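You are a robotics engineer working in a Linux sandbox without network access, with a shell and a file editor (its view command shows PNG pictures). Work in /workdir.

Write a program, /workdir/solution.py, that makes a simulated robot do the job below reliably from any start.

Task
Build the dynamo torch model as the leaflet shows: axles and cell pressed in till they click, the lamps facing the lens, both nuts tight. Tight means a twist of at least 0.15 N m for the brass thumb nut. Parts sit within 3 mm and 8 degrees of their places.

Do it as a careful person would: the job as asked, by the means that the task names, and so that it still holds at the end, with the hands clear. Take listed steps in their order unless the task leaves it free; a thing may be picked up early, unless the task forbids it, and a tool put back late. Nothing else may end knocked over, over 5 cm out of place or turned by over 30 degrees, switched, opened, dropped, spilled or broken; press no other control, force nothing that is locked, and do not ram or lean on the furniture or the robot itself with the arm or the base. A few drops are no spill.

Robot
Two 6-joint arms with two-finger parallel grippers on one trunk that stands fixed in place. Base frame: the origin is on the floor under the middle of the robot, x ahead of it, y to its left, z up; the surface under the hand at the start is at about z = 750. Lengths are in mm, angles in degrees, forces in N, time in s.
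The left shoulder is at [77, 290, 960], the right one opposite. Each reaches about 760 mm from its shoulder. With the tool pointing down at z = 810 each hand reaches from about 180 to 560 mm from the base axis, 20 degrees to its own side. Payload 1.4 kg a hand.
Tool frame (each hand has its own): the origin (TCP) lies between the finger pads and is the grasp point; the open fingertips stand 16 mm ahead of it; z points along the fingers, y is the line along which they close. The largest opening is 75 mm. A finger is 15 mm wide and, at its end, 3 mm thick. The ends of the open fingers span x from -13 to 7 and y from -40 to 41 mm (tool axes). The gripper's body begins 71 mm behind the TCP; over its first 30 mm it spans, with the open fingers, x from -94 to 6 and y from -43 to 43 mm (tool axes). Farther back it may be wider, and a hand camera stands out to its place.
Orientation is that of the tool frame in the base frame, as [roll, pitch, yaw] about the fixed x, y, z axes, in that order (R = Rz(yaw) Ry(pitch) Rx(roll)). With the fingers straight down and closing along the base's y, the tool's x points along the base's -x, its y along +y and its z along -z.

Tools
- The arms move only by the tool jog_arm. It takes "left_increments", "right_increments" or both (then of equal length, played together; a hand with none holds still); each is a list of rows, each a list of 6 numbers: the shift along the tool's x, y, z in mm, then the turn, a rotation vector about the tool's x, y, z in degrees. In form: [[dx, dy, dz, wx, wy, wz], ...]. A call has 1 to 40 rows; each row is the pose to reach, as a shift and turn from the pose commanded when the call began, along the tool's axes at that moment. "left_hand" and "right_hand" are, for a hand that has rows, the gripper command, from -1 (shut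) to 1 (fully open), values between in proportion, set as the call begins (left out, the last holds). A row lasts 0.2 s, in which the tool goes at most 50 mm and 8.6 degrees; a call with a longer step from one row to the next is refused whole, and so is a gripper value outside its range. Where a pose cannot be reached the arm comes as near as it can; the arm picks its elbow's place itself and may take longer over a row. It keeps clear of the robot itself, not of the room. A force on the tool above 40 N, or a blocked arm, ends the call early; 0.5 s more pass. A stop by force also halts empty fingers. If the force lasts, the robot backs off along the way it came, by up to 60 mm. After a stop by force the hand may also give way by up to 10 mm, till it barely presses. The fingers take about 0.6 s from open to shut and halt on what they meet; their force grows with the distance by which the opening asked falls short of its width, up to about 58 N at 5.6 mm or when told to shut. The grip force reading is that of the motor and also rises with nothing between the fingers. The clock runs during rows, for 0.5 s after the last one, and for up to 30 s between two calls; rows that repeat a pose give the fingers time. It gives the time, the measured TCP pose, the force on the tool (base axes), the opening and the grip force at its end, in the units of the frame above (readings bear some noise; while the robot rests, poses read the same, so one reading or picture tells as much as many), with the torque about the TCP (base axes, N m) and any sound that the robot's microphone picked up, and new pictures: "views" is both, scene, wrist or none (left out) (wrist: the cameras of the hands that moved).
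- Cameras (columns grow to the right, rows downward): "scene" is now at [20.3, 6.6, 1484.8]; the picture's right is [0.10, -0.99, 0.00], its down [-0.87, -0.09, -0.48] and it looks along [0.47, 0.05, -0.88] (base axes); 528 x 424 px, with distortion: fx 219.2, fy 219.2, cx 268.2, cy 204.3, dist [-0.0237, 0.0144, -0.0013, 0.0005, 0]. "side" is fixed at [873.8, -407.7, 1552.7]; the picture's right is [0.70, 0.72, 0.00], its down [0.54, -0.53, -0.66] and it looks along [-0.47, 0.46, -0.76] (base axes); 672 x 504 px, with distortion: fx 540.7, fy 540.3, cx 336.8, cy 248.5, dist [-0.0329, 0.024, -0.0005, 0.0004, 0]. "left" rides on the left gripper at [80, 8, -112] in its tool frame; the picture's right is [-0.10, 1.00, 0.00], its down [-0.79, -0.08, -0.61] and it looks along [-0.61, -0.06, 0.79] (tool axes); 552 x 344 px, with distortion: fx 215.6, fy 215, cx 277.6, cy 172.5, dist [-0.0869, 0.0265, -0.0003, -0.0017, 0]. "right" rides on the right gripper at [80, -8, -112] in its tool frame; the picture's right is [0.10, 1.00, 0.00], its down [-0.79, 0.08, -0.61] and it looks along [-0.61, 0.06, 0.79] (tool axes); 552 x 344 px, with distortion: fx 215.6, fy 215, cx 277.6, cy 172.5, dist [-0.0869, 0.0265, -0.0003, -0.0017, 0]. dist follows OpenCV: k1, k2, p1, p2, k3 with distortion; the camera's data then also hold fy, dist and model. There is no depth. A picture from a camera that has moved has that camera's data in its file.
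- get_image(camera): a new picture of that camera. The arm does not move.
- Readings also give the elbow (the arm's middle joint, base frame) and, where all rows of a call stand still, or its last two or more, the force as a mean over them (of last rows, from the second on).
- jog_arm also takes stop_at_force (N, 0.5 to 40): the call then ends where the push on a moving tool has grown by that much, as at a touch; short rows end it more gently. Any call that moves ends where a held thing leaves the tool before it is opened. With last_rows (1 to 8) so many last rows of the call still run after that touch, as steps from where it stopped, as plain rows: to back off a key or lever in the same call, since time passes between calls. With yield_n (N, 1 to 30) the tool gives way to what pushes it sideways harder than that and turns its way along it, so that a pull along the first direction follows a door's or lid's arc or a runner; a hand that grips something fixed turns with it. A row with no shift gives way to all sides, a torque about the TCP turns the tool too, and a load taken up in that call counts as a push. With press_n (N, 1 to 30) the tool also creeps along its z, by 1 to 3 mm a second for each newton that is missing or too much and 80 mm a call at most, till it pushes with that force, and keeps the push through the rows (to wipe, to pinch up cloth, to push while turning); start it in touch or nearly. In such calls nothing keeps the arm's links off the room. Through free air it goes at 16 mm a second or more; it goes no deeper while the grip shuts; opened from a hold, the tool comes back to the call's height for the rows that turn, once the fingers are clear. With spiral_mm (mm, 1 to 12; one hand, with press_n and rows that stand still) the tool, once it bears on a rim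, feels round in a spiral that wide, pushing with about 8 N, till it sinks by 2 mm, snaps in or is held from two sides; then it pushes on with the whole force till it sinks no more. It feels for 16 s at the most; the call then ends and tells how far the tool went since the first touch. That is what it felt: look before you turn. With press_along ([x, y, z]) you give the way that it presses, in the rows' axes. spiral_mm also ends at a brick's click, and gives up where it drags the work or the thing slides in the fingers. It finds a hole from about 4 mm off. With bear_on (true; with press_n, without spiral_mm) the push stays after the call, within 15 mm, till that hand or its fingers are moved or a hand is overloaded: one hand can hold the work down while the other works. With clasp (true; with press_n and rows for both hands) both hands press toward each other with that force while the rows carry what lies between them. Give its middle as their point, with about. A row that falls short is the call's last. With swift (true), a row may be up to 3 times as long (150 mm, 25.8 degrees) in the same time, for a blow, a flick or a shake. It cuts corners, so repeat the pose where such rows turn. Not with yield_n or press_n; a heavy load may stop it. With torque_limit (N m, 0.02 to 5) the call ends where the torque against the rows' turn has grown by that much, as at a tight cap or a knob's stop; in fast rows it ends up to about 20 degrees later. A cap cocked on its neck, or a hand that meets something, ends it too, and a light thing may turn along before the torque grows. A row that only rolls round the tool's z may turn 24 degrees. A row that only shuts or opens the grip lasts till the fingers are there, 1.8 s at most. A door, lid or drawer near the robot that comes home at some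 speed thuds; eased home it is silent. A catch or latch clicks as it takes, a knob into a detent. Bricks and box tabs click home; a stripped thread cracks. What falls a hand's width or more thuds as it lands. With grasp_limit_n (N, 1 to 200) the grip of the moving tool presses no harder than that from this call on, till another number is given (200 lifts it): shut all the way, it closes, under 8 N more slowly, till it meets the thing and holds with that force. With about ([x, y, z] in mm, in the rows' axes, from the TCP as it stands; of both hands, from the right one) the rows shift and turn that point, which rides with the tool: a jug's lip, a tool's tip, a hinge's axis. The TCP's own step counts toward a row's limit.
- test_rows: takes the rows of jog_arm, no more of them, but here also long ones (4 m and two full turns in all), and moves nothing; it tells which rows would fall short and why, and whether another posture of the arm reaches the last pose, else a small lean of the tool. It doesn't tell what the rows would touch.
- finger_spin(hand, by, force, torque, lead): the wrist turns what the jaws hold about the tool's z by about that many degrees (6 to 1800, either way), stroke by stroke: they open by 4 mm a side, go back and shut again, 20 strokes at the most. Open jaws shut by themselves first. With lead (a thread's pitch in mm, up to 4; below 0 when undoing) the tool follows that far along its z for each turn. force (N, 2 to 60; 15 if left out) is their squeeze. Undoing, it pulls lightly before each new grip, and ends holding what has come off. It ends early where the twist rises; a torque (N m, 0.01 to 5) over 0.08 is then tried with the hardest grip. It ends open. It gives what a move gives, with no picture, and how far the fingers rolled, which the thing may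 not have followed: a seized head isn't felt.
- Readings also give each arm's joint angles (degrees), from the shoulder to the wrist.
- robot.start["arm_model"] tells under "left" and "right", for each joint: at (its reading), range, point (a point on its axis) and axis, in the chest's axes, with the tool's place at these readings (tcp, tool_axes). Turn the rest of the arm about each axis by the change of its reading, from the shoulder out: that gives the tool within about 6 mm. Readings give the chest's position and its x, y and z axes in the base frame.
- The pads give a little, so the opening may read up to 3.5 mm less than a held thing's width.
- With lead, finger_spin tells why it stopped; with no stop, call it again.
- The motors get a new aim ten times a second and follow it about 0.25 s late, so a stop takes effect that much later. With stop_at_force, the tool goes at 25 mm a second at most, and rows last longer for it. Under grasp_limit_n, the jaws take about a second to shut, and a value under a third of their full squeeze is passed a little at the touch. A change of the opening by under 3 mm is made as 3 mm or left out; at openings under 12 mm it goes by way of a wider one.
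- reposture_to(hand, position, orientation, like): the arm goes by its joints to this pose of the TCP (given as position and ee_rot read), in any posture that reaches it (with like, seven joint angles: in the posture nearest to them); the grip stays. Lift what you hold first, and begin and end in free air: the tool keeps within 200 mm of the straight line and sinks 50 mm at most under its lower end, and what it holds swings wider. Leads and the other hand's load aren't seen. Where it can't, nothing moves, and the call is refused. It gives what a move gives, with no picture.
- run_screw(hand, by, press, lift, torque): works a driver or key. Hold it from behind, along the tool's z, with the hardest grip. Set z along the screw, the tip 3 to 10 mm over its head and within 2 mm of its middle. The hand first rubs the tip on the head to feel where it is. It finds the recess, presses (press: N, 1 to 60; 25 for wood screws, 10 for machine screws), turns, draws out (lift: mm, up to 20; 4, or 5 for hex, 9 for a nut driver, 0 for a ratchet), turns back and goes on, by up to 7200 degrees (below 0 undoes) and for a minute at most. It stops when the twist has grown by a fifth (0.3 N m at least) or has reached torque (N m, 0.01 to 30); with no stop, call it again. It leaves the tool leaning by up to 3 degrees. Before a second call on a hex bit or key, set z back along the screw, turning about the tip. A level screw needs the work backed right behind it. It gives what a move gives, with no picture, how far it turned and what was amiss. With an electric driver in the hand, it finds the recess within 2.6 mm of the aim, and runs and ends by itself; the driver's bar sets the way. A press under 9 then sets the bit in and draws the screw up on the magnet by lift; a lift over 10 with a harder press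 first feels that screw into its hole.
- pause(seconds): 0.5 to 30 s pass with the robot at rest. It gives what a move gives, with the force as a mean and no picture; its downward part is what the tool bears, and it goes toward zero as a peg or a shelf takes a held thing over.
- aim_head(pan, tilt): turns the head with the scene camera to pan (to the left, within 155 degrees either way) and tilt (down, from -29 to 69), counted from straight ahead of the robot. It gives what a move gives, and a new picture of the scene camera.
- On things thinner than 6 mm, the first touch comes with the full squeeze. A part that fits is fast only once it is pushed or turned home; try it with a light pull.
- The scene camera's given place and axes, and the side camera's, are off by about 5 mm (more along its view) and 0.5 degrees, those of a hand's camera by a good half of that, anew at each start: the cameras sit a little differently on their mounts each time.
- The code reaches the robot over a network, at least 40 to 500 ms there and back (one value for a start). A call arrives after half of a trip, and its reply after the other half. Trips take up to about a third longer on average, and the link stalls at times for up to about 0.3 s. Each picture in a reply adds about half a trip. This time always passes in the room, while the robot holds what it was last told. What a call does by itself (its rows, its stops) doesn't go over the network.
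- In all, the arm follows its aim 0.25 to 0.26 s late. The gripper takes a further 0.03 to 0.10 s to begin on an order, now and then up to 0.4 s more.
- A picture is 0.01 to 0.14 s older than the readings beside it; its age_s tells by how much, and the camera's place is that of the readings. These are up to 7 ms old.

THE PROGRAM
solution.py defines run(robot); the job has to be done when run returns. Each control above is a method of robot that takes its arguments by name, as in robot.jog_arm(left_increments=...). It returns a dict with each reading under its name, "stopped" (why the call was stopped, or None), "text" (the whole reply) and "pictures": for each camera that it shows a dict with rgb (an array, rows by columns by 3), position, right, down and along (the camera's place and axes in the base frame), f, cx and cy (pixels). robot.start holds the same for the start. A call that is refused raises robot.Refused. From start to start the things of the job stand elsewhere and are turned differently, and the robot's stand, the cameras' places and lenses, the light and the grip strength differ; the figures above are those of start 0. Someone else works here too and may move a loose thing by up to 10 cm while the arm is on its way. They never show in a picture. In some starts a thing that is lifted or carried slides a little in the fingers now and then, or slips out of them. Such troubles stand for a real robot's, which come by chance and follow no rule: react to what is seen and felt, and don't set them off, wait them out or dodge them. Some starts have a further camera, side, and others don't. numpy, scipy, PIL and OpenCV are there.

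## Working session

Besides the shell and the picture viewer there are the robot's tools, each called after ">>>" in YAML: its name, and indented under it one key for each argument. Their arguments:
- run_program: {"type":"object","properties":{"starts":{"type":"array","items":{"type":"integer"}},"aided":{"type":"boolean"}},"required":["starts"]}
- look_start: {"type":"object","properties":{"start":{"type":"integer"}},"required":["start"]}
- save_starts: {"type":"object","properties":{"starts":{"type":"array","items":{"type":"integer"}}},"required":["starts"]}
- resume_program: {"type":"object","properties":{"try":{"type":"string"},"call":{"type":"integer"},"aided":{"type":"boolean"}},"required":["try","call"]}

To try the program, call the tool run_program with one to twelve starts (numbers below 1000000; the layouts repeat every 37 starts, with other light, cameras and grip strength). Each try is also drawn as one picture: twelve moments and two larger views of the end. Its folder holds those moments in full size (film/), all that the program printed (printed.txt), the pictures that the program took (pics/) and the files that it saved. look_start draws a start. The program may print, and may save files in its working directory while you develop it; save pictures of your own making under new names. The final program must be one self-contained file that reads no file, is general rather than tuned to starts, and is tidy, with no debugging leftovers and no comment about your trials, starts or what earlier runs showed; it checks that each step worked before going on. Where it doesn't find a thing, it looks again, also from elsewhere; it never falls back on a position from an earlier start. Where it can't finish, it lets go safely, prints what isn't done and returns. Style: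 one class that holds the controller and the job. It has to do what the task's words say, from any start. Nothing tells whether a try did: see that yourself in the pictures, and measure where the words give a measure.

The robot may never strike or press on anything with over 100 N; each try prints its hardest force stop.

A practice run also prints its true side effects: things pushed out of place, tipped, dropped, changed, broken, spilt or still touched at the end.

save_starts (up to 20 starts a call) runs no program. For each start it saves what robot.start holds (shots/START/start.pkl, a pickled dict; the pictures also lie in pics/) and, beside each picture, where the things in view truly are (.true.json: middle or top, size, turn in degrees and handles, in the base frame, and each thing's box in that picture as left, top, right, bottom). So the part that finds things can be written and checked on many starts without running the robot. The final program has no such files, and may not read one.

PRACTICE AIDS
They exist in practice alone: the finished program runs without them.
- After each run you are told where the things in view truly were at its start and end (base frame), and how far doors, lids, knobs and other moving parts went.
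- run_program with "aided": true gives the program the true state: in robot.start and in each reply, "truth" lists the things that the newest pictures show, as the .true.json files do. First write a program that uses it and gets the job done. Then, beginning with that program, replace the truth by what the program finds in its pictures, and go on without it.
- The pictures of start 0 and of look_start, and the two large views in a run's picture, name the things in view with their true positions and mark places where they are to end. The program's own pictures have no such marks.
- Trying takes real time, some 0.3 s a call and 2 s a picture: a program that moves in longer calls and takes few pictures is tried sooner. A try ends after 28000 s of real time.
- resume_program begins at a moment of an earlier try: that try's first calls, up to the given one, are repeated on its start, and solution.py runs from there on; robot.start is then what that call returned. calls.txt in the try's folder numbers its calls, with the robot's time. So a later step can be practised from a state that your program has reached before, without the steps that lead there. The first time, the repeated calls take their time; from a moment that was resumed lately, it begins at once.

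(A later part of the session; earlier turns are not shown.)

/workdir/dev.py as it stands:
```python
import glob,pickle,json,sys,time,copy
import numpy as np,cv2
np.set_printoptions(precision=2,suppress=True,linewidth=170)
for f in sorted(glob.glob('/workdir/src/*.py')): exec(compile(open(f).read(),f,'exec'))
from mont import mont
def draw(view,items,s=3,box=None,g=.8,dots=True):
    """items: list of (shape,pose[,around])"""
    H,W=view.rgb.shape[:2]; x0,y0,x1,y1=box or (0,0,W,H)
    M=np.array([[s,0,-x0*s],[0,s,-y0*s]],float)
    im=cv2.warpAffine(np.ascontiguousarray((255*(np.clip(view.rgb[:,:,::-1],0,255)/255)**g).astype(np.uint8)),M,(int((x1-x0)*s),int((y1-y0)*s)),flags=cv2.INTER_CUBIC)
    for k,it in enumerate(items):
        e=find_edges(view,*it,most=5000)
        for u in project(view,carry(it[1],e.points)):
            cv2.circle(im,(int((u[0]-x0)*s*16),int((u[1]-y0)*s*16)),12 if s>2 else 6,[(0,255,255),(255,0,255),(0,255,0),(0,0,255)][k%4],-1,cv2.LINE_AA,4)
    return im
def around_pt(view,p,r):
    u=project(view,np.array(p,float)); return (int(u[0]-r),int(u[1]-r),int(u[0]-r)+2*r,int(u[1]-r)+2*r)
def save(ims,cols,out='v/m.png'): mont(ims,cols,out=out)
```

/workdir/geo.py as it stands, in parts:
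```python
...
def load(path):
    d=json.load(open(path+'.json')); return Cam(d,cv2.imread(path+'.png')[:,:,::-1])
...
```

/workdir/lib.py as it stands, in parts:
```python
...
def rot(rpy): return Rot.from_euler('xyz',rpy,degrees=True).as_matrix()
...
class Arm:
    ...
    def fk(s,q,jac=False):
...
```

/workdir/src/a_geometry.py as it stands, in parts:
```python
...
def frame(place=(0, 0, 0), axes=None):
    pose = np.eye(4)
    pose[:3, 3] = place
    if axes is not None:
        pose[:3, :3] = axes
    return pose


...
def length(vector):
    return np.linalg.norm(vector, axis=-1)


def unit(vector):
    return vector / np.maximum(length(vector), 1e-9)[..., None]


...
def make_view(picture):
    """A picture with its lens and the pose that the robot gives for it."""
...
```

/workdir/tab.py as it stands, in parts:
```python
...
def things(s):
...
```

View /workdir/start0/pics/000_scene.png

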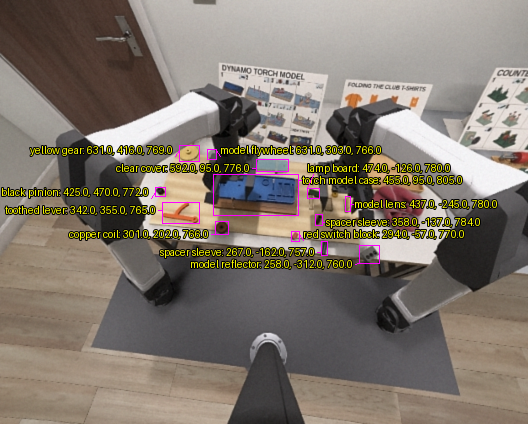

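View /workdir/start0/pics/000_side.png

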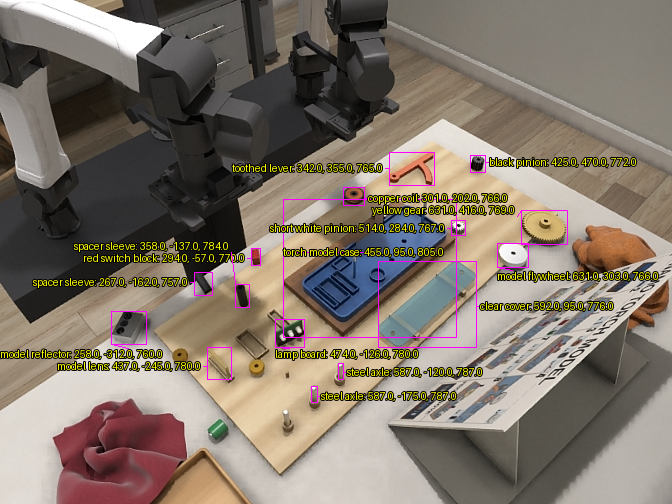

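```bash
cd /workdir && cat ba2.py kin1.py mont.py tab.py; ls v pics; python3 -c "
import pickle
P,V=pickle.load(open('V2.pkl','rb')); print({k:round(v,2) for k,v in P.items()})"; python3 -c "
import json;d=json.load(open('shots/7/pics/000_scene.true.json')) if 0 else None
import glob;print(glob.glob('shots/7/*'),glob.glob('shots/7/pics/*'))"
```

```text
from casefit import *
V=pickle.load(open('V.pkl','rb'))
def anchor(shape,pts):
    out=np.zeros((len(pts),4)); best=np.full(len(pts),1e9)
    for k,s in enumerate(shape):
        q=carry(inverse(s.pose),pts); d=q[:,None,:2]-s.start; sh=np.clip((d*s.side).sum(2)/(s.side**2).sum(1),0,1); e=length(d-sh[...,None]*s.side); j=e.argmin(1); n=np.arange(len(pts))
        zf=(q[:,2]-s.low[2])/(s.high[2]-s.low[2]); e=e[n,j]+np.abs(zf-np.clip(zf,0,1))*10
        m=e<best; best[m]=e[m]; out[m]=np.c_[np.full(len(pts),k),j,sh[n,j],zf][m]
    return out
def points(shape,A):
    out=np.zeros((len(A),3))
    for k,s in enumerate(shape):
        m=A[:,0]==k; j=np.minimum(A[m,1].astype(int),len(s.start)-1); out[m]=carry(s.pose,np.c_[s.start[j]+s.side[j]*A[m,2:3],s.low[2]+A[m,3]*(s.high[2]-s.low[2])])
    return out
if __name__=='__main__':
  K=[k for k in P if k not in('bx','by')]
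  for it,span in enumerate((4,3,3,2,2,2,2,2)):
    sh=case(P); pert=[case({**P,k:P[k]+.02}) for k in K]; H=np.eye(len(K))*.3; b=np.zeros(len(K)); keep=[]; tot=[]
    for v in V:
        e=find_edges(v,sh,v.Tc,v.board,most=3000); pts,ac,con=measure_edges(e,v.Tc,span); miss,cl=edge_offsets(con,span)
        A=anchor(sh,e.points); Jp=pixel_jacobian(v,pts,ac,v.Tc[:3,3]); p0=points(sh,A)
        Jk=np.stack([(((points(s,A)-p0)/.02)@v.Tc[:3,:3].T*Jp[:,:3]).sum(1) for s in pert],1)
        w=e.weight*cl/(1+(miss/(span/2.5))**2)**2; tot.append(((w*miss**2).sum()/w.sum())**.5)
        Hpp=(Jp.T*w)@Jp+np.eye(6)*1e-3; Hpk=(Jp.T*w)@Jk; bp=Jp.T@(w*miss); Hi=np.linalg.inv(Hpp)
        H+=(Jk.T*w)@Jk-Hpk.T@Hi@Hpk; b+=Jk.T@(w*miss)-Hpk.T@Hi@bp; keep.append((Hi,bp,Hpk))
    d=np.linalg.solve(H,b)
    for v,(Hi,bp,Hpk) in zip(V,keep): v.pose=v.Tc@inverse(nudge(v.Tc,Hi@(bp-Hpk@d)))@v.pose
    for k,x in zip(K,d): P[k]+=x
    print(it,np.mean(tot),np.abs(d).max())
  print({k:round(float(v),2) for k,v in P.items()}); pickle.dump((P,V),open('V2.pkl','wb'))
from dev import *
from lib import Arm,J,rot
from scipy.optimize import least_squares
P,V=pickle.load(open('V2.pkl','rb'))
for run in('008_start19','008_start3'):
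  st=pickle.load(open(f'shots/{run[9:]}/start.pkl','rb'))
  for h in('left','right'):
    A=Arm(st,h); W=[v for v in V if v.run==run and v.h==h]; D=[]
    for v in W:
        q=np.array(v.r[h+'_joint angles'])[J]; p,R,Jm,pts=A.fk(q,True); T=frame(v.r[h+'_position'],rot(v.r[h+'_ee_rot']))
        ax=Jm[3:].T
        ms=[(pts[1]*.5+pts[2]*.5,1,.8),(pts[2]*.5+pts[3]*.5,2,1.0),(pts[4],3,.4),(carry(T,[-30,0,-80]),5,.8)]
        tau=np.array([sum(np.cross((c-pts[i])/1e3,[0,0,-9.81*m])@ax[i] for c,k,m in ms if k>=i) for i in range(6)])
        D.append((q,T,inverse(T)@v.nom,v.pose,tau,frame(p,R)))
    print(run,h,'fk err',np.abs([gap(d[1],d[5]) for d in D]).max(0),'mount',np.mean([d[2][:3,3] for d in D],0),np.std([d[2][:3,3] for d in D],0),'tau',np.mean([d[4] for d in D],0),np.std([d[4] for d in D],0))
    def res(x,use):
        r=[]
        for q,T,M,C,tau,F in D:
            dq=x[:6]+use[0]*x[18:24]*tau+use[1]*x[24:30]*np.tanh(tau/.03)
            F2=frame(*A.fk(q+dq)); Tt=F2@inverse(F)@T
            Cp=nudge(Tt@nudge(M,x[6:12]),x[12:18]*np.array([1,1,1,use[2],use[2],use[2]]),np.array([350,100,780.]))
            g=gap(C,Cp); g[:3]=carry(C,[0,-50,180])-carry(Cp,[0,-50,180]); r.append(g*[1,1,1,3,3,3])
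        return np.r_[np.ravel(r),x*.02]
    for use in((0,0,0),(1,0,0),(1,1,0),(1,1,1)):
        s=least_squares(res,np.zeros(30),args=(use,),loss='soft_l1'); r=s.fun[:-30].reshape(-1,6)/[1,1,1,3,3,3]
        print(use,'rms',r.std(0),'dq',s.x[:6],'cam',s.x[6:12],'base',s.x[12:18],'\n      k',s.x[18:24],'b',s.x[24:])
import sys,cv2,numpy as np
def mont(files,cols,s=1,rot=False,out='v/m.png',crop=None):
    ims=[]
    for f in files:
        im=cv2.imread(f) if isinstance(f,str) else f
        if crop: im=im[crop[1]:crop[3],crop[0]:crop[2]]
        if rot: im=im[::-1,::-1]
        im=cv2.resize(im,None,fx=s,fy=s,interpolation=cv2.INTER_CUBIC if s>1 else cv2.INTER_AREA)
        if isinstance(f,str): cv2.putText(im,f.split('/')[-1][:-4],(2,12),0,.45,(0,255,255),1)
        ims.append(im)
    H=max(i.shape[0] for i in ims); W=max(i.shape[1] for i in ims)
    rows=-(-len(ims)//cols); M=np.zeros((rows*H,cols*W,3),np.uint8)
    for k,i in enumerate(ims): M[k//cols*H:k//cols*H+i.shape[0],k%cols*W:k%cols*W+i.shape[1]]=i
    cv2.imwrite(out,M)
if __name__=='__main__':
    import argparse
    p=argparse.ArgumentParser(); p.add_argument('f',nargs='+'); p.add_argument('-c',type=int,default=2); p.add_argument('-s',type=float,default=1); p.add_argument('-r',action='store_true'); p.add_argument('-o',default='v/m.png'); p.add_argument('-k',type=int,nargs=4)
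    a=p.parse_args(); mont(a.f,a.c,a.s,a.r,a.o,a.k)
import json,glob,sys
def things(s):
    out={}
    for c in ['scene','side','left','right']:
        try: d=json.load(open(f'shots/{s}/pics/000_{c}.true.json'))
        except Exception as e: continue
        for k in d:
            if k not in('time_s','things'): print('extra',k,d[k])
        for t in d['things']:
            key=(t['name'],tuple(t.get('centre',t.get('top',[]))))
            out[key]=t
    return out
if __name__=='__main__':
  for s in sys.argv[1:]:
    print('== start',s,[f.split('_')[-1] for f in glob.glob(f'shots/{s}/pics/*.png')])
    for k,t in sorted(things(s).items()):
        print('  ',{a:b for a,b in t.items() if a!='box'})
pics:

v:
a.png
b.png
m.png
o0.png
o1.png
o2.png
{'hb': np.float64(15.52), 'hf': np.float64(23.6), 'hr': np.float64(32.27), 'hp': np.float64(31.68), 'hs': np.float64(34.51), 'hring': np.float64(31.25), 'hpin': np.float64(34.43), 'Lx': np.float64(15.19), 'Ly': np.float64(-23.97), 'Bx': np.float64(-17.99), 'By': np.float64(31.73), 'Ax': np.float64(-70.26), 'Ay': np.float64(17.1), 'SRx': np.float64(62.35), 'SRy': np.float64(12.42), 'SLx': np.float64(-128.81), 'SLy': np.float64(12.38), 'Cx': np.float64(30.19), 'Cy': np.float64(40.41), 'Px': np.float64(-85.39), 'Py': np.float64(-47.66), 'Qx': np.float64(-82.82), 'Qy': np.float64(-70.68), 'sw0': np.float64(42.48), 'sw1': np.float64(74.22), 'sw2': np.float64(-34.8), 'sw3': np.float64(-13.39), 'l0': np.float64(77.04), 'l1': np.float64(94.01), 'l2': np.float64(-16.09), 'l3': np.float64(40.66), 'r0': np.float64(99.08), 'r1': np.float64(126.0), 'r2': np.float64(-16.08), 'r3': np.float64(40.73), 'e0': np.float64(128.32), 'e1': np.float64(139.99), 'e2': np.float64(-16.12), 'e3': np.float64(40.94), 'gR': np.float64(4.2), 'gL': np.float64(-75.57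), 'yn': np.float64(-42.91), 'yf': np.float64(67.73), 'xl': np.float64(-145.9), 'xr': np.float64(145.72), 'cr': np.float64(14.13), 'ci': np.float64(10.9), 'rim': np.float64(3.08), 'w': np.float64(2.62), 'rh': np.float64(4.3), 'ro': np.float64(14.67), 'ri': np.float64(11.84), 'rs': np.float64(2.86), 'rp': np.float64(2.68), 'bx': 155, 'by': 78, 'hst': np.float64(87.63)}
['shots/7/start.pkl', 'shots/7/pics'] ['shots/7/pics/000_scene.png', 'shots/7/pics/000_left.json', 'shots/7/pics/000_left.png', 'shots/7/pics/000_side.true.json', 'shots/7/pics/000_scene.json', 'shots/7/pics/000_scene.true.json', 'shots/7/pics/000_right.true.json', 'shots/7/pics/000_right.png', 'shots/7/pics/000_left.true.json', 'shots/7/pics/000_side.json', 'shots/7/pics/000_right.json', 'shots/7/pics/000_side.png']
```

```bash
cd /workdir && ls runs/002_start1 runs/004_start1 runs/004_start1/pics runs/005_start1/pics runs/006_start1/pics | head -80; python3 -c "
import cv2
for f in 'a b o0 o1 o2'.split(): print(f,cv2.imread('v/'+f+'.png').shape)"
```

```text
runs/002_start1:
pics

runs/004_start1:
calls.txt
film
film.png
pics
printed.txt
solution.py

runs/004_start1/pics:
000_left.json
000_left.png
000_right.json
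000_right.png
000_scene.json
000_scene.png
000_side.json
000_side.png
003_left.json
003_left.png
005_left.json
005_left.png
006_left.json
006_left.png
007_left.json
007_left.png
008_left.json
008_left.png
010_left.json
010_left.png
011_left.json
011_left.png
012_left.json
012_left.png
014_left.json
014_left.png
015_left.json
015_left.png
016_left.json
016_left.png
018_left.json
018_left.png
019_left.json
019_left.png
021_left.json
021_left.png
022_left.json
022_left.png
023_left.json
023_left.png
025_left.json
025_left.png
025_scene.json
025_scene.png

runs/005_start1/pics:
000_left.json
000_left.png
000_right.json
000_right.png
000_scene.json
000_scene.png
000_side.json
000_side.png
004_left.json
004_left.png
005_left.json
005_left.png
007_left.json
007_left.png
008_left.json
008_left.png
009_left.json
009_left.png
011_left.json
011_left.png
012_left.json
012_left.png
a (925, 1250, 3)
b (1066, 1144, 3)
o0 (1384, 2031, 3)
o1 (1384, 2031, 3)
o2 (1730, 2031, 3)
```

View /workdir/v/a.png

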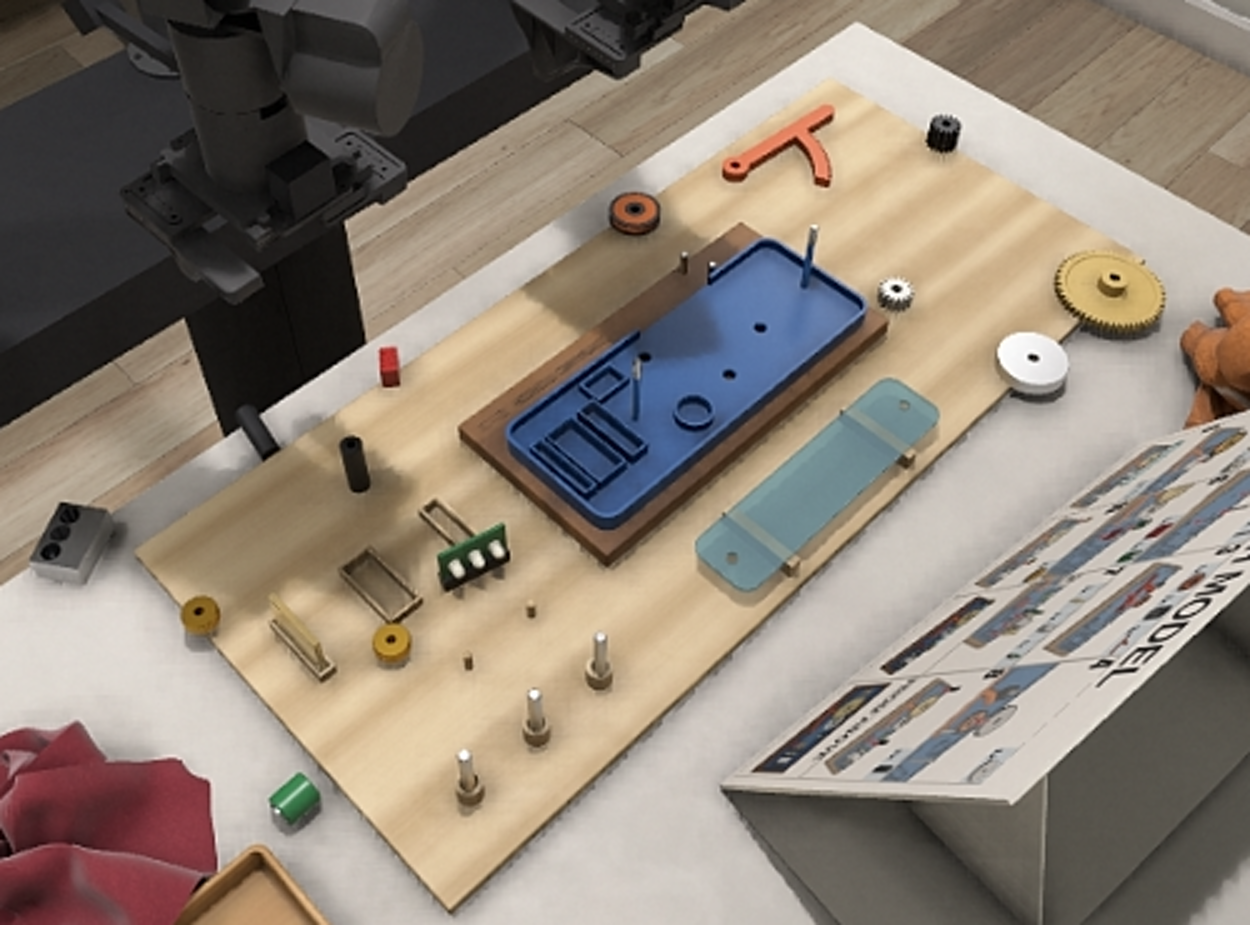

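```bash
cd /workdir && ls runs/006_start1/pics/*.png | xargs -n1 basename | tr '\n' ' '; python3 mont.py runs/006_start1/pics/0*_left.png -c 4 -s 0.6
```

```text
000_left.png 000_right.png 000_scene.png 000_side.png 004_left.png 005_left.png 006_left.png 012_right.png 014_right.png 015_right.png 019_scene.png 
```

View /workdir/v/m.png

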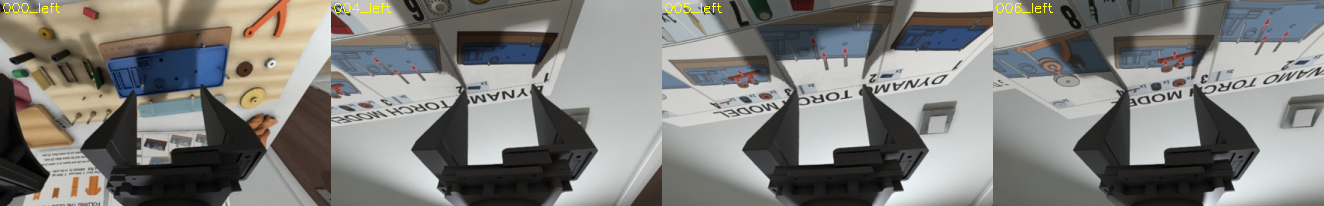

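```bash
cd /workdir && cat > cu.py <<'EOF'
from dev import *
def loadrun(run):
    log=pickle.load(open(f'runs/{run}/log.pkl','rb')); V=[]
    for r in log:
        if not r.get('pictures') or r['tag'] is None: continue
        for h in('left','right'):
            if h in r['pictures']:
                v=make_view(r['pictures'][h]); v.nom=v.pose.copy(); v.r={k:x for k,x in r.items() if k!='pictures'}; v.h=h; v.run=run; v.tag=r['tag']; V.append(v)
    st=pickle.load(open(f'shots/{int(run.split("start")[1])%37}/start.pkl','rb'))
    from tab import things
    T=things(int(run.split('start')[1])%37)
    for v in V:
        v.name=None
        for k,t in T.items():
            if np.abs(np.array(k[1])-v.tag).max()<2: v.name=k[0]; v.truth=t
    return V
if __name__=='__main__':
    names=sys.argv[1].split(','); r=int(sys.argv[2]); s=float(sys.argv[3]); ims=[]
    for run in sys.argv[5:] or ['009_start26','009_start15','009_start29','009_start7']:
        V=loadrun(run)
        for v in V:
            if any(n in str(v.name) for n in names):
                ims.append(draw(v,[],s,around_pt(v,v.tag,r))[::-1,::-1].copy())
    save(ims,int(sys.argv[4]))
EOF
python3 cu.py lever 90 2.2 4 009_start26 009_start15 009_start29
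```

```text
(no output)
```

View /workdir/v/m.png

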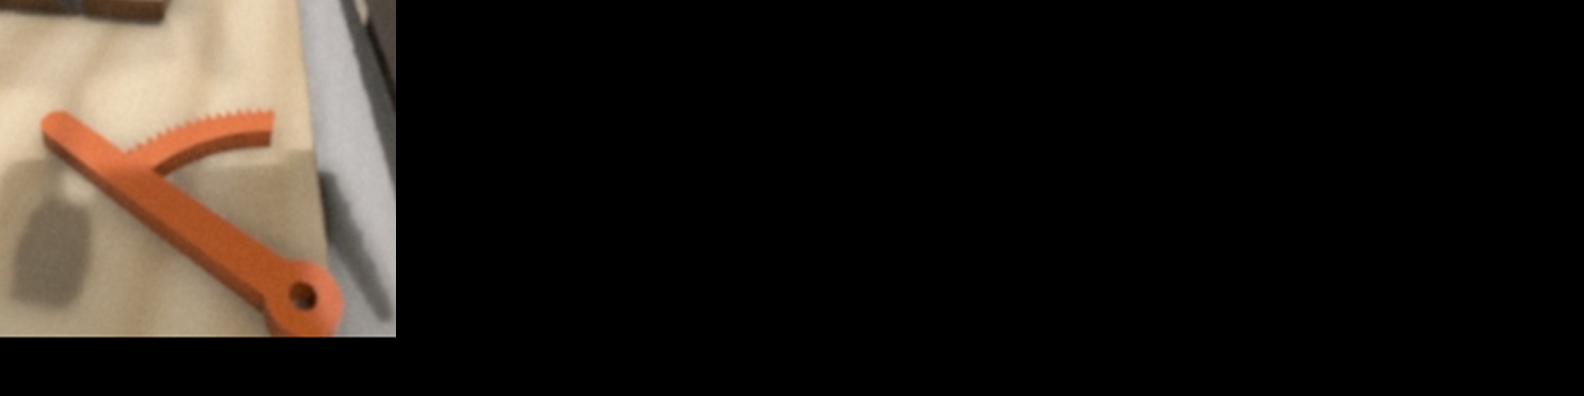

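```bash
cd /workdir && python3 -c "
from cu import *
from collections import Counter
for run in ['009_start26','009_start15','009_start29','009_start7']:
    V=loadrun(run); print(run,Counter((v.h[0],v.name) for v in V))
V=loadrun('009_start26'); print(V[5].r['truth'][:3]); print(V[5].r.keys())
"
```

```text
009_start26 Counter({('r', 'steel axle'): 8, ('r', None): 5, ('l', 'black pinion'): 4, ('l', 'copper coil'): 4, ('l', 'yellow gear'): 4, ('r', 'model lens'): 4, ('l', 'torch model case'): 3, ('r', 'torch model case'): 3})
009_start15 Counter({('r', 'steel axle'): 8, ('r', None): 7, ('l', 'black pinion'): 4, ('l', 'short white pinion'): 4, ('l', 'yellow gear'): 4, ('r', 'lamp board'): 4, ('r', 'model reflector'): 4, ('r', 'model lens'): 4, ('l', 'torch model case'): 3, ('r', 'torch model case'): 3, ('l', 'toothed lever'): 1, ('r', 'red switch block'): 1})
009_start29 Counter({('r', None): 9, ('r', 'steel axle'): 8, ('l', 'yellow gear'): 4, ('r', 'model reflector'): 4, ('r', 'model lens'): 4, ('l', 'torch model case'): 3, ('r', 'torch model case'): 3, ('l', 'model flywheel'): 2, ('l', 'black pinion'): 1, ('l', 'copper coil'): 1, ('r', 'lamp board'): 1})
009_start7 Counter({('r', 'steel axle'): 8, ('r', None): 8, ('l', 'short white pinion'): 4, ('l', 'yellow gear'): 4, ('r', 'model reflector'): 4, ('r', 'model lens'): 4, ('l', 'torch model case'): 3, ('l', 'toothed lever'): 3, ('r', 'torch model case'): 3, ('l', 'copper coil'): 1})
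[{'name': 'torch model case', 'centre': [355.0, 95.0, 805.0], 'size': [310.0, 156.0, 91.0], 'yaw': -90.0, 'tilt': 0, 'foot_top_z': [760.0, 851.0]}, {'name': 'toothed lever', 'centre': [239.0, 387.0, 765.0], 'size': [129.0, 93.0, 10.0], 'yaw': 72.0, 'tilt': 0, 'foot_top_z': [760.0, 770.0]}, {'name': 'black pinion', 'centre': [384.0, 460.0, 772.0], 'size': [23.0, 23.0, 24.0], 'yaw': -117.0, 'tilt': 0, 'foot_top_z': [760.0, 784.0]}]
dict_keys(['stopped', 'text', 't', 'left_position', 'left_ee_rot', 'left_wrist_force', 'left_mean force', 'left_ft_torque', 'left_gripper_width', 'left_grasp_force', 'left_joint angles', 'left_elbow', 'right_position', 'right_ee_rot', 'right_wrist_force', 'right_mean force', 'right_ft_torque', 'right_gripper_width', 'right_grasp_force', 'right_joint angles', 'right_elbow', "left joints allow a turn about the tool's z of", 'chest position', 'chest axes', 'head pan, tilt', 'truth', 'tag', 'cmd'])
```

```bash
cd /workdir && python3 cu.py "gear" 62 2.4 5 009_start26 009_start15 && cp v/m.png v/m1.png && python3 cu.py "pinion,coil,flywheel" 36 3.2 7 009_start26 009_start15 009_start29 009_start7
```

```text
(no output)
```

View /workdir/v/m1.png

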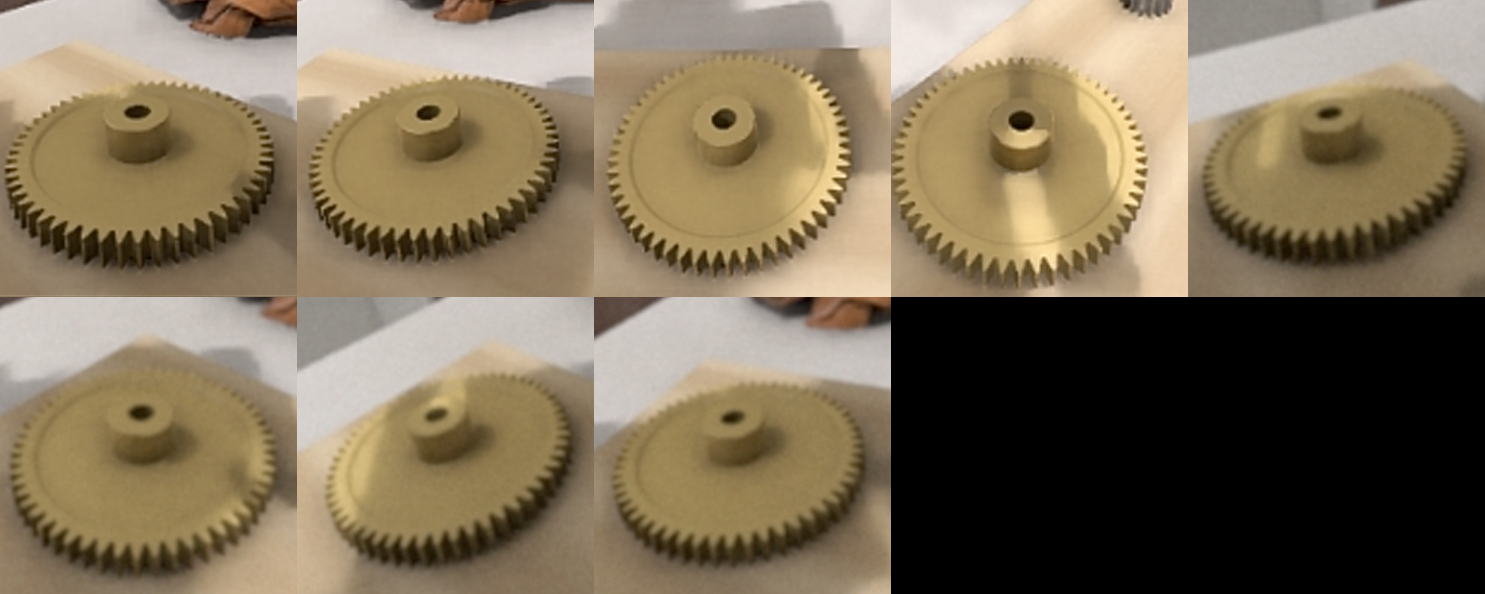

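View /workdir/v/m.png

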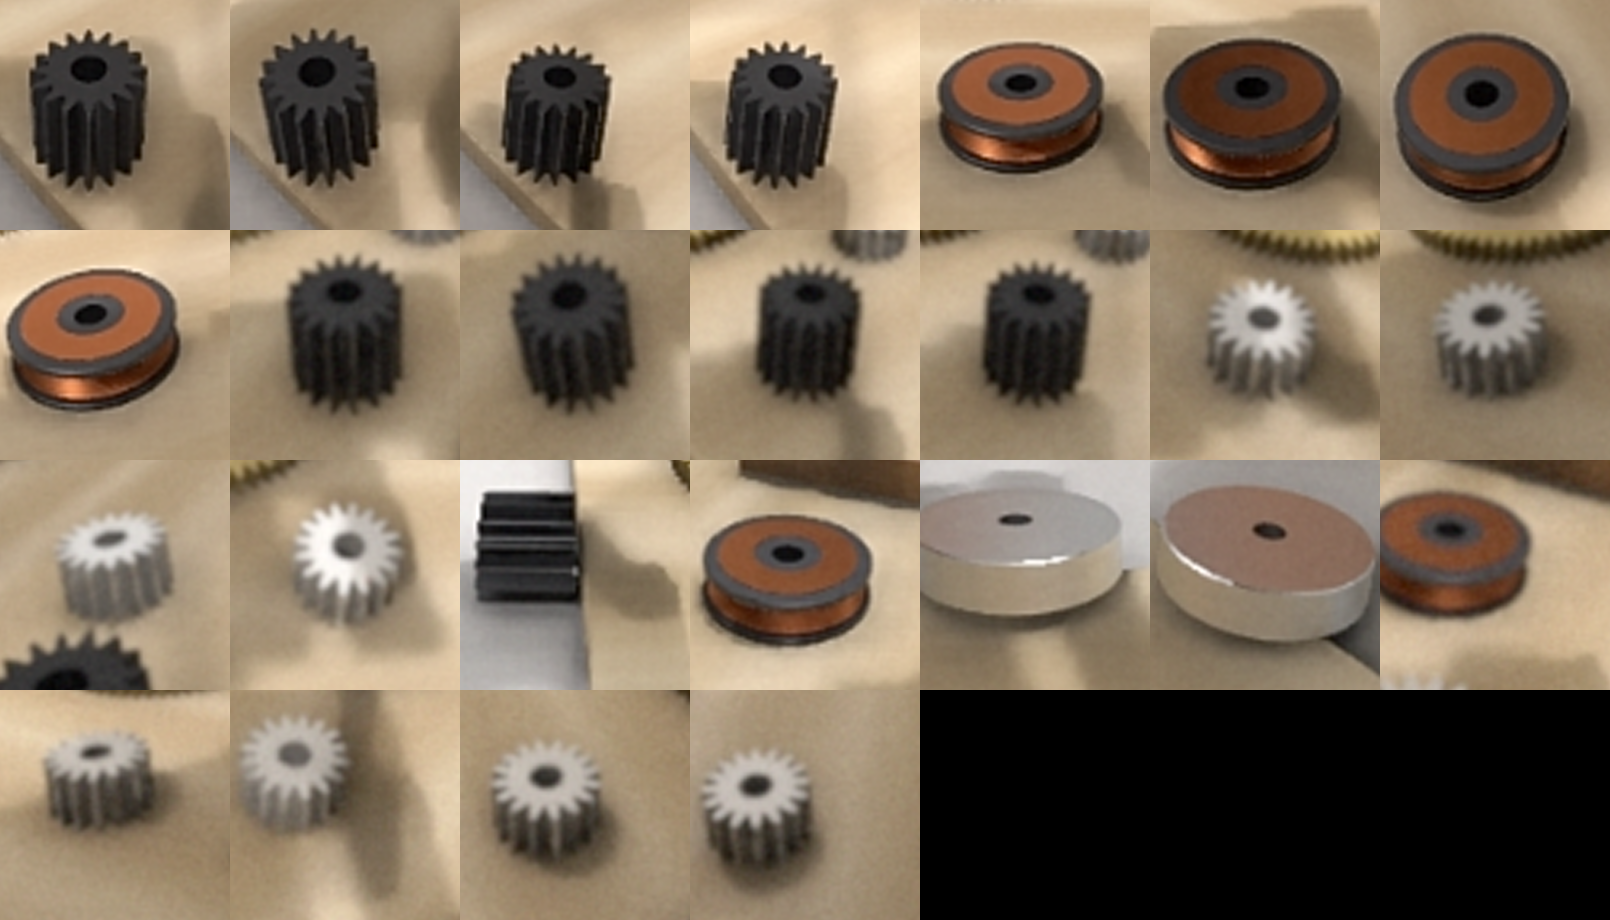

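```bash
cd /workdir && python3 cu.py "reflector,lamp,switch" 48 2.7 6 && cp v/m.png v/m1.png && python3 cu.py "lens,axle" 48 2.7 6 009_start26 009_start29
```

```text
(no output)
```

View /workdir/v/m1.png

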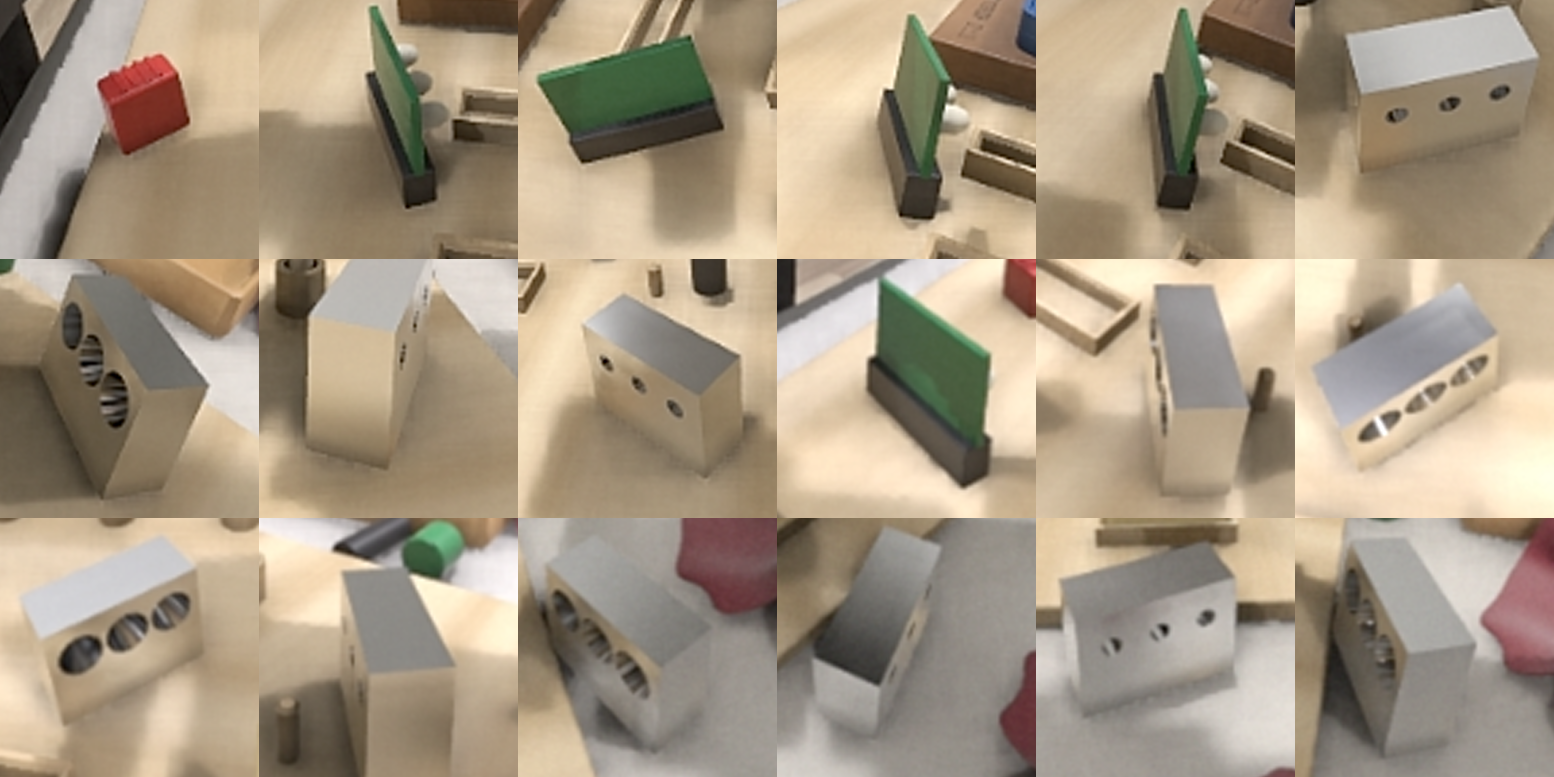

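View /workdir/v/m.png

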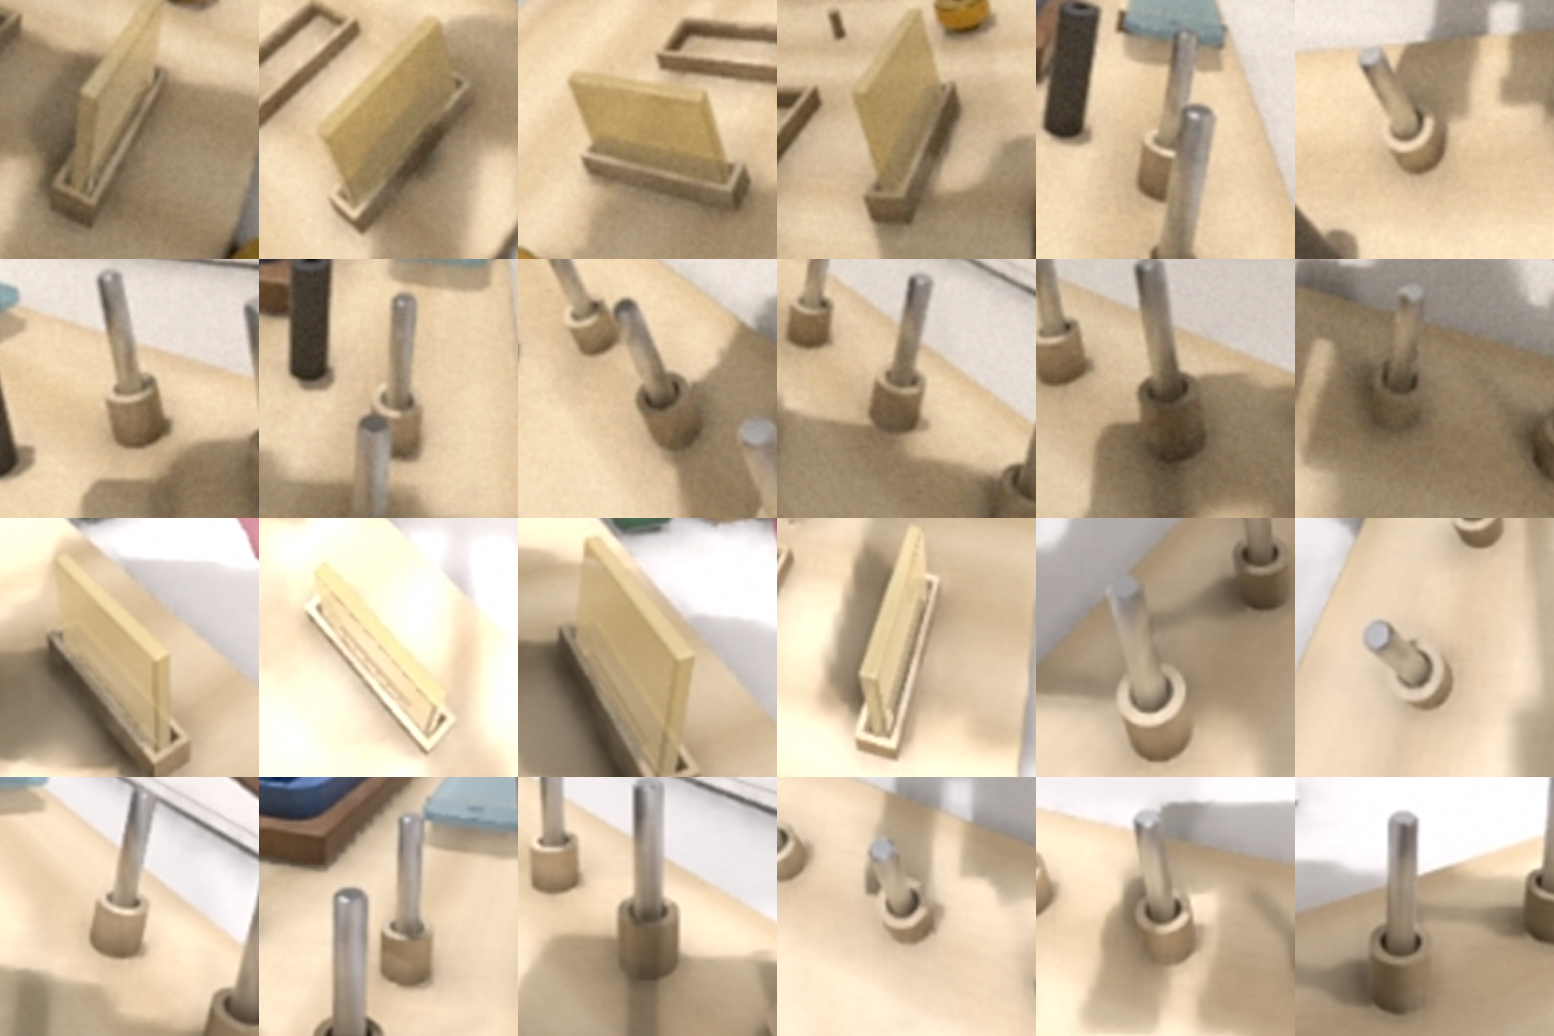

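```bash
cd /workdir && cat > t2.py <<'EOF'
from lib import *
for s in (0,5):
  st=pickle.load(open(f'shots/{s}/start.pkl','rb'))
  print(st['chest position'],st['chest axes'])
  for h in('left','right'):
    A=Arm(st,h); print(h,A.q0,A.rng.T)
    q=np.array([0,0,90,90,90,0.]); p,R,Jm,P=A.fk(q,True)
    print(np.c_[P,Jm[3:].T]); print(p,R.round(3).tolist())
    if s: break
print(st['text'][:1500])
EOF
python3 t2.py
```

```text
[-0.0, -0.0, 960.0] [[1.0, 0.0004, 0.0], [-0.0004, 1.0, 0.0], [0.0, 0.0, 1.0]]
left [30.21 14.21 87.44 78.23 89.72 30.18] [[-148.  -88.    2.  -88.    2. -118.]
 [ 173.  118.  175.   88.  178.  118.]]
[[  60.    300.    919.1     0.      0.     -1.  ]
 [  80.03  299.98  960.      0.      1.      0.  ]
 [  80.03  299.98 1223.98    0.      1.     -0.  ]
 [ 324.98  299.99 1283.98    0.      1.     -0.  ]
 [ 364.53  299.97 1209.99    1.     -0.     -0.  ]
 [ 324.99  299.96 1174.68    0.     -0.      1.  ]]
[ 280.97  300.02 1043.65] [[-1.0, -0.0, -0.0], [-0.0, 1.0, 0.0], [0.0, 0.0, -1.0]]
right [28.43 10.98 91.51 77.42 89.74 28.4 ] [[-148.  -88.    2.  -88.    2. -118.]
 [ 173.  118.  175.   88.  178.  118.]]
[[  60.   -300.    919.1     0.      0.      1.  ]
 [  80.   -300.02  960.      0.      1.      0.  ]
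 [  80.01 -299.96 1224.03    0.      1.     -0.  ]
 [ 325.01 -300.03 1284.04    0.      1.     -0.  ]
 [ 364.49 -299.97 1209.98   -1.      0.     -0.  ]
 [ 325.02 -300.06 1174.74    0.      0.     -1.  ]]
[ 281.03 -300.05 1043.7 ] [[-1.0, 0.0, 0.0], [0.0, 1.0, 0.0], [-0.0, 0.0, -1.0]]
[-0.1, 0.1, 960.0] [[1.0, 0.0004, 0.0], [-0.0004, 1.0, 0.0], [0.0, 0.0, 1.0]]
left [29.84 13.56 88.36 78.26 89.74 29.7 ] [[-148.  -88.    2.  -88.    2. -118.]
 [ 173.  118.  175.   88.  178.  118.]]
[[  59.9   300.1   919.1     0.      0.     -1.  ]
 [  79.88  300.03  960.      0.      1.      0.  ]
 [  79.9   300.04 1223.96    0.      1.      0.  ]
 [ 324.87  300.09 1284.06    0.      1.      0.  ]
 [ 364.43  300.05 1210.08    1.     -0.      0.  ]
 [ 324.87  300.05 1174.75   -0.      0.      1.  ]]
[ 280.93  300.06 1043.73] [[-1.0, 0.0, 0.0], [0.0, 1.0, -0.0], [-0.0, -0.0, -1.0]]
t: 0.0
left_position: [304.5, 133.9, 984.7]
left_ee_rot: [-179.9, -0.3, 179.9]
left_wrist_force: [0.6, 1.1, -0.2]
left_ft_torque: [-0.05, 0.0, -0.03]
left_gripper_width: 75.0
left_grasp_force: 0.1
left_joint angles: [29.8, 13.6, 0.0, 88.4, 78.3, 89.7, 29.7]
left_elbow: [131.0, 258.9, 1217.2]
right_position: [300.9, -142.7, 984.1]
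right_ee_rot: [180.0, -0.3, -179.8]
right_wrist_force: [0.5, 0.2, 0.1]
right_ft_torque: [-0.04, 0.01, -0.02]
right_gripper_width: 75.0
right_grasp_force: 0.1
right_joint angles: [28.9, 11.9, 0.0, 90.6, 77.8, 89.9, 28.7]
right_elbow: [125.0, -263.9, 1218.0]
chest position: [-0.1, 0.1, 960.0]
chest axes: [[1.0, 0.0004, 0.0], [-0.0004, 1.0, 0.0], [0.0, 0.0, 1.0]]
head pan, tilt: [17.0, 61.3]
```

```bash
cd /workdir && cat > src/b_arm.py <<'EOF'


# ---------------------------------------------------------------- arm kinematics

DOWN = np.diag([-1.0, 1.0, -1.0])
MOVING_JOINTS = [0, 1, 3, 4, 5, 6]
SQUARE_POSTURE = np.array([0.0, 0.0, 90.0, 90.0, 90.0, 0.0])


def spin(axis, angles):
    """Rotation matrices about one unit axis for an array of angles."""
    angles = np.radians(np.asarray(angles, float))[..., None, None]
    cross = np.cross(np.eye(3), axis)
    return np.eye(3) + np.sin(angles) * cross + (1 - np.cos(angles)) * (cross @ cross)


def frames(places, axes):
    poses = np.zeros(np.broadcast_shapes(places.shape[:-1], axes.shape[:-2]) + (4, 4))
    poses[..., :3, :3], poses[..., :3, 3], poses[..., 3, 3] = axes, places, 1
    return poses


def forward(chain, angles):
    """The tool's pose at these joint angles, with each joint's point and axis."""
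    moved, points, axes = np.eye(4), [], []
    for k, (point, axis) in enumerate(zip(chain.points, chain.axes)):
        about = spin(axis, angles[..., k] - chain.angles[k])
        moved = moved @ frames(point - about @ point, about)
        points.append(moved[..., :3, :3] @ point + moved[..., :3, 3])
        axes.append(moved[..., :3, :3] @ axis)
    return moved @ chain.tool, np.stack(points, -2), np.stack(axes, -2)


def make_chain(start, hand):
    """An arm's joints in the base frame, brought to the square posture, with the lengths that its inverse needs."""
    model, chest = start["arm_model"][hand], np.array(start["chest position"], float)
    at, limits, points, axes = (np.array(model[key], float)[MOVING_JOINTS] for key in ("at", "range", "point", "axis"))
    given = Record(angles=at, points=points + chest, axes=unit(axes),
                   tool=frame(chest + model["tcp"], Rotation.from_matrix(np.array(model["tool_axes"]).T).as_matrix()))
    tool, points, axes = forward(given, SQUARE_POSTURE)
    points[:, 1] = points[0, 1]
    wrist = np.array([points[3, 0], points[0, 1], points[4, 2]])
    points[5] = wrist
    return Record(angles=SQUARE_POSTURE, points=points, axes=np.round(axes), limits=limits,
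                  tool=frame((tool[0, 3], points[0, 1], tool[2, 3]), DOWN),
                  wrist=(wrist - tool[:3, 3]) * (-1, 0, -1))


def backward(chain, poses):
    """The joint angles for tool poses, and by how many degrees they stay within the arm's limits."""
    base, shoulder, elbow, bend = chain.points[:4]
    wrist = poses[..., :3, :3] @ chain.wrist + poses[..., :3, 3] - base
    swing = np.degrees(np.arctan2(wrist[..., 1], wrist[..., 0]))
    m = spin(Z, -swing) @ poses[..., :3, :3] @ DOWN
    pitch = np.arctan2(m[..., 0, 2], m[..., 2, 2])
    drop = bend[2] - chain.points[5, 2]
    out = length(wrist[..., :2]) + base[0] - shoulder[0] + drop * np.sin(pitch)
    up = wrist[..., 2] + base[2] - shoulder[2] + drop * np.cos(pitch)
    upper, fore = length(elbow - shoulder), length(bend - elbow)
    cosine = (out ** 2 + up ** 2 - upper ** 2 - fore ** 2) / (2 * upper * fore)
    fold = np.arccos(np.clip(cosine, -1, 1))
    lift = np.arctan2(out, up) - np.arctan2(fore * np.sin(fold), upper + fore * np.cos(fold))
    kink = np.arctan2(bend[2] - elbow[2], bend[0] - elbow[0])
    angles = np.stack([swing * chain.axes[0, 2], np.degrees(lift), np.degrees(fold + kink),
                       np.degrees(pitch - lift - fold - kink) + 180,
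                       90 - np.degrees(np.arcsin(np.clip(m[..., 1, 2], -1, 1))) * chain.axes[4, 0],
                       np.degrees(np.arctan2(m[..., 1, 0], m[..., 1, 1])) * chain.axes[5, 2]], -1)
    room = np.minimum(angles - chain.limits[:, 0], chain.limits[:, 1] - angles).min(-1)
    return angles, np.minimum(room, np.degrees(fold) - 12)
EOF
cat > t3.py <<'EOF'
from dev import *
from lib import rot,J
for run in('008_start19','008_start3','009_start15'):
  st=pickle.load(open(f'shots/{run[9:]}/start.pkl','rb')); log=pickle.load(open(f'runs/{run}/log.pkl','rb'))
  for h in('left','right'):
    ch=make_chain(st,h); D=[]; prev=None
    for r in log:
        T=frame(r[h+'_position'],rot(r[h+'_ee_rot'])); q,room=backward(ch,T); qc,_=backward(ch,frame(*r['cmd'][h]))
        assert np.abs(gap(forward(ch,q)[0],T)).max()<1e-3,gap(forward(ch,q)[0],T)
        if prev is not None and np.abs(qc-prev).max()>1: D.append((q-np.array(r[h+'_joint angles'])[J],qc-q,qc-prev))
        prev=qc
    D=np.array(D); print(run,h,len(D),'ik-read',np.abs(D[:,0]).max(0))
    for j in range(6):
        p=D[:,2,j]>3; n=D[:,2,j]<-3
        print('   j',j+1,'fwd %.2f+-%.2f  back %.2f+-%.2f'%(D[p,1,j].mean(),D[p,1,j].std(),D[n,1,j].mean(),D[n,1,j].std()),end=';' if j%3<2 else '\n')
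r=log[10]; print(r['text']); print({k:v for k,v in list(r['pictures'].values())[0].items() if k!='rgb'})
EOF
python3 t3.py | cut -c1-400
```

```text
Traceback (most recent call last):
  File "/workdir/t3.py", line 9, in <module>
    assert np.abs(gap(forward(ch,q)[0],T)).max()<1e-3,gap(forward(ch,q)[0],T)
           ^^^^^^^^^^^^^^^^^^^^^^^^^^^^^^^^^^^^^^^^^^
AssertionError: [-0.03  0.03  0.01 -0.   -0.   -0.  ]
```

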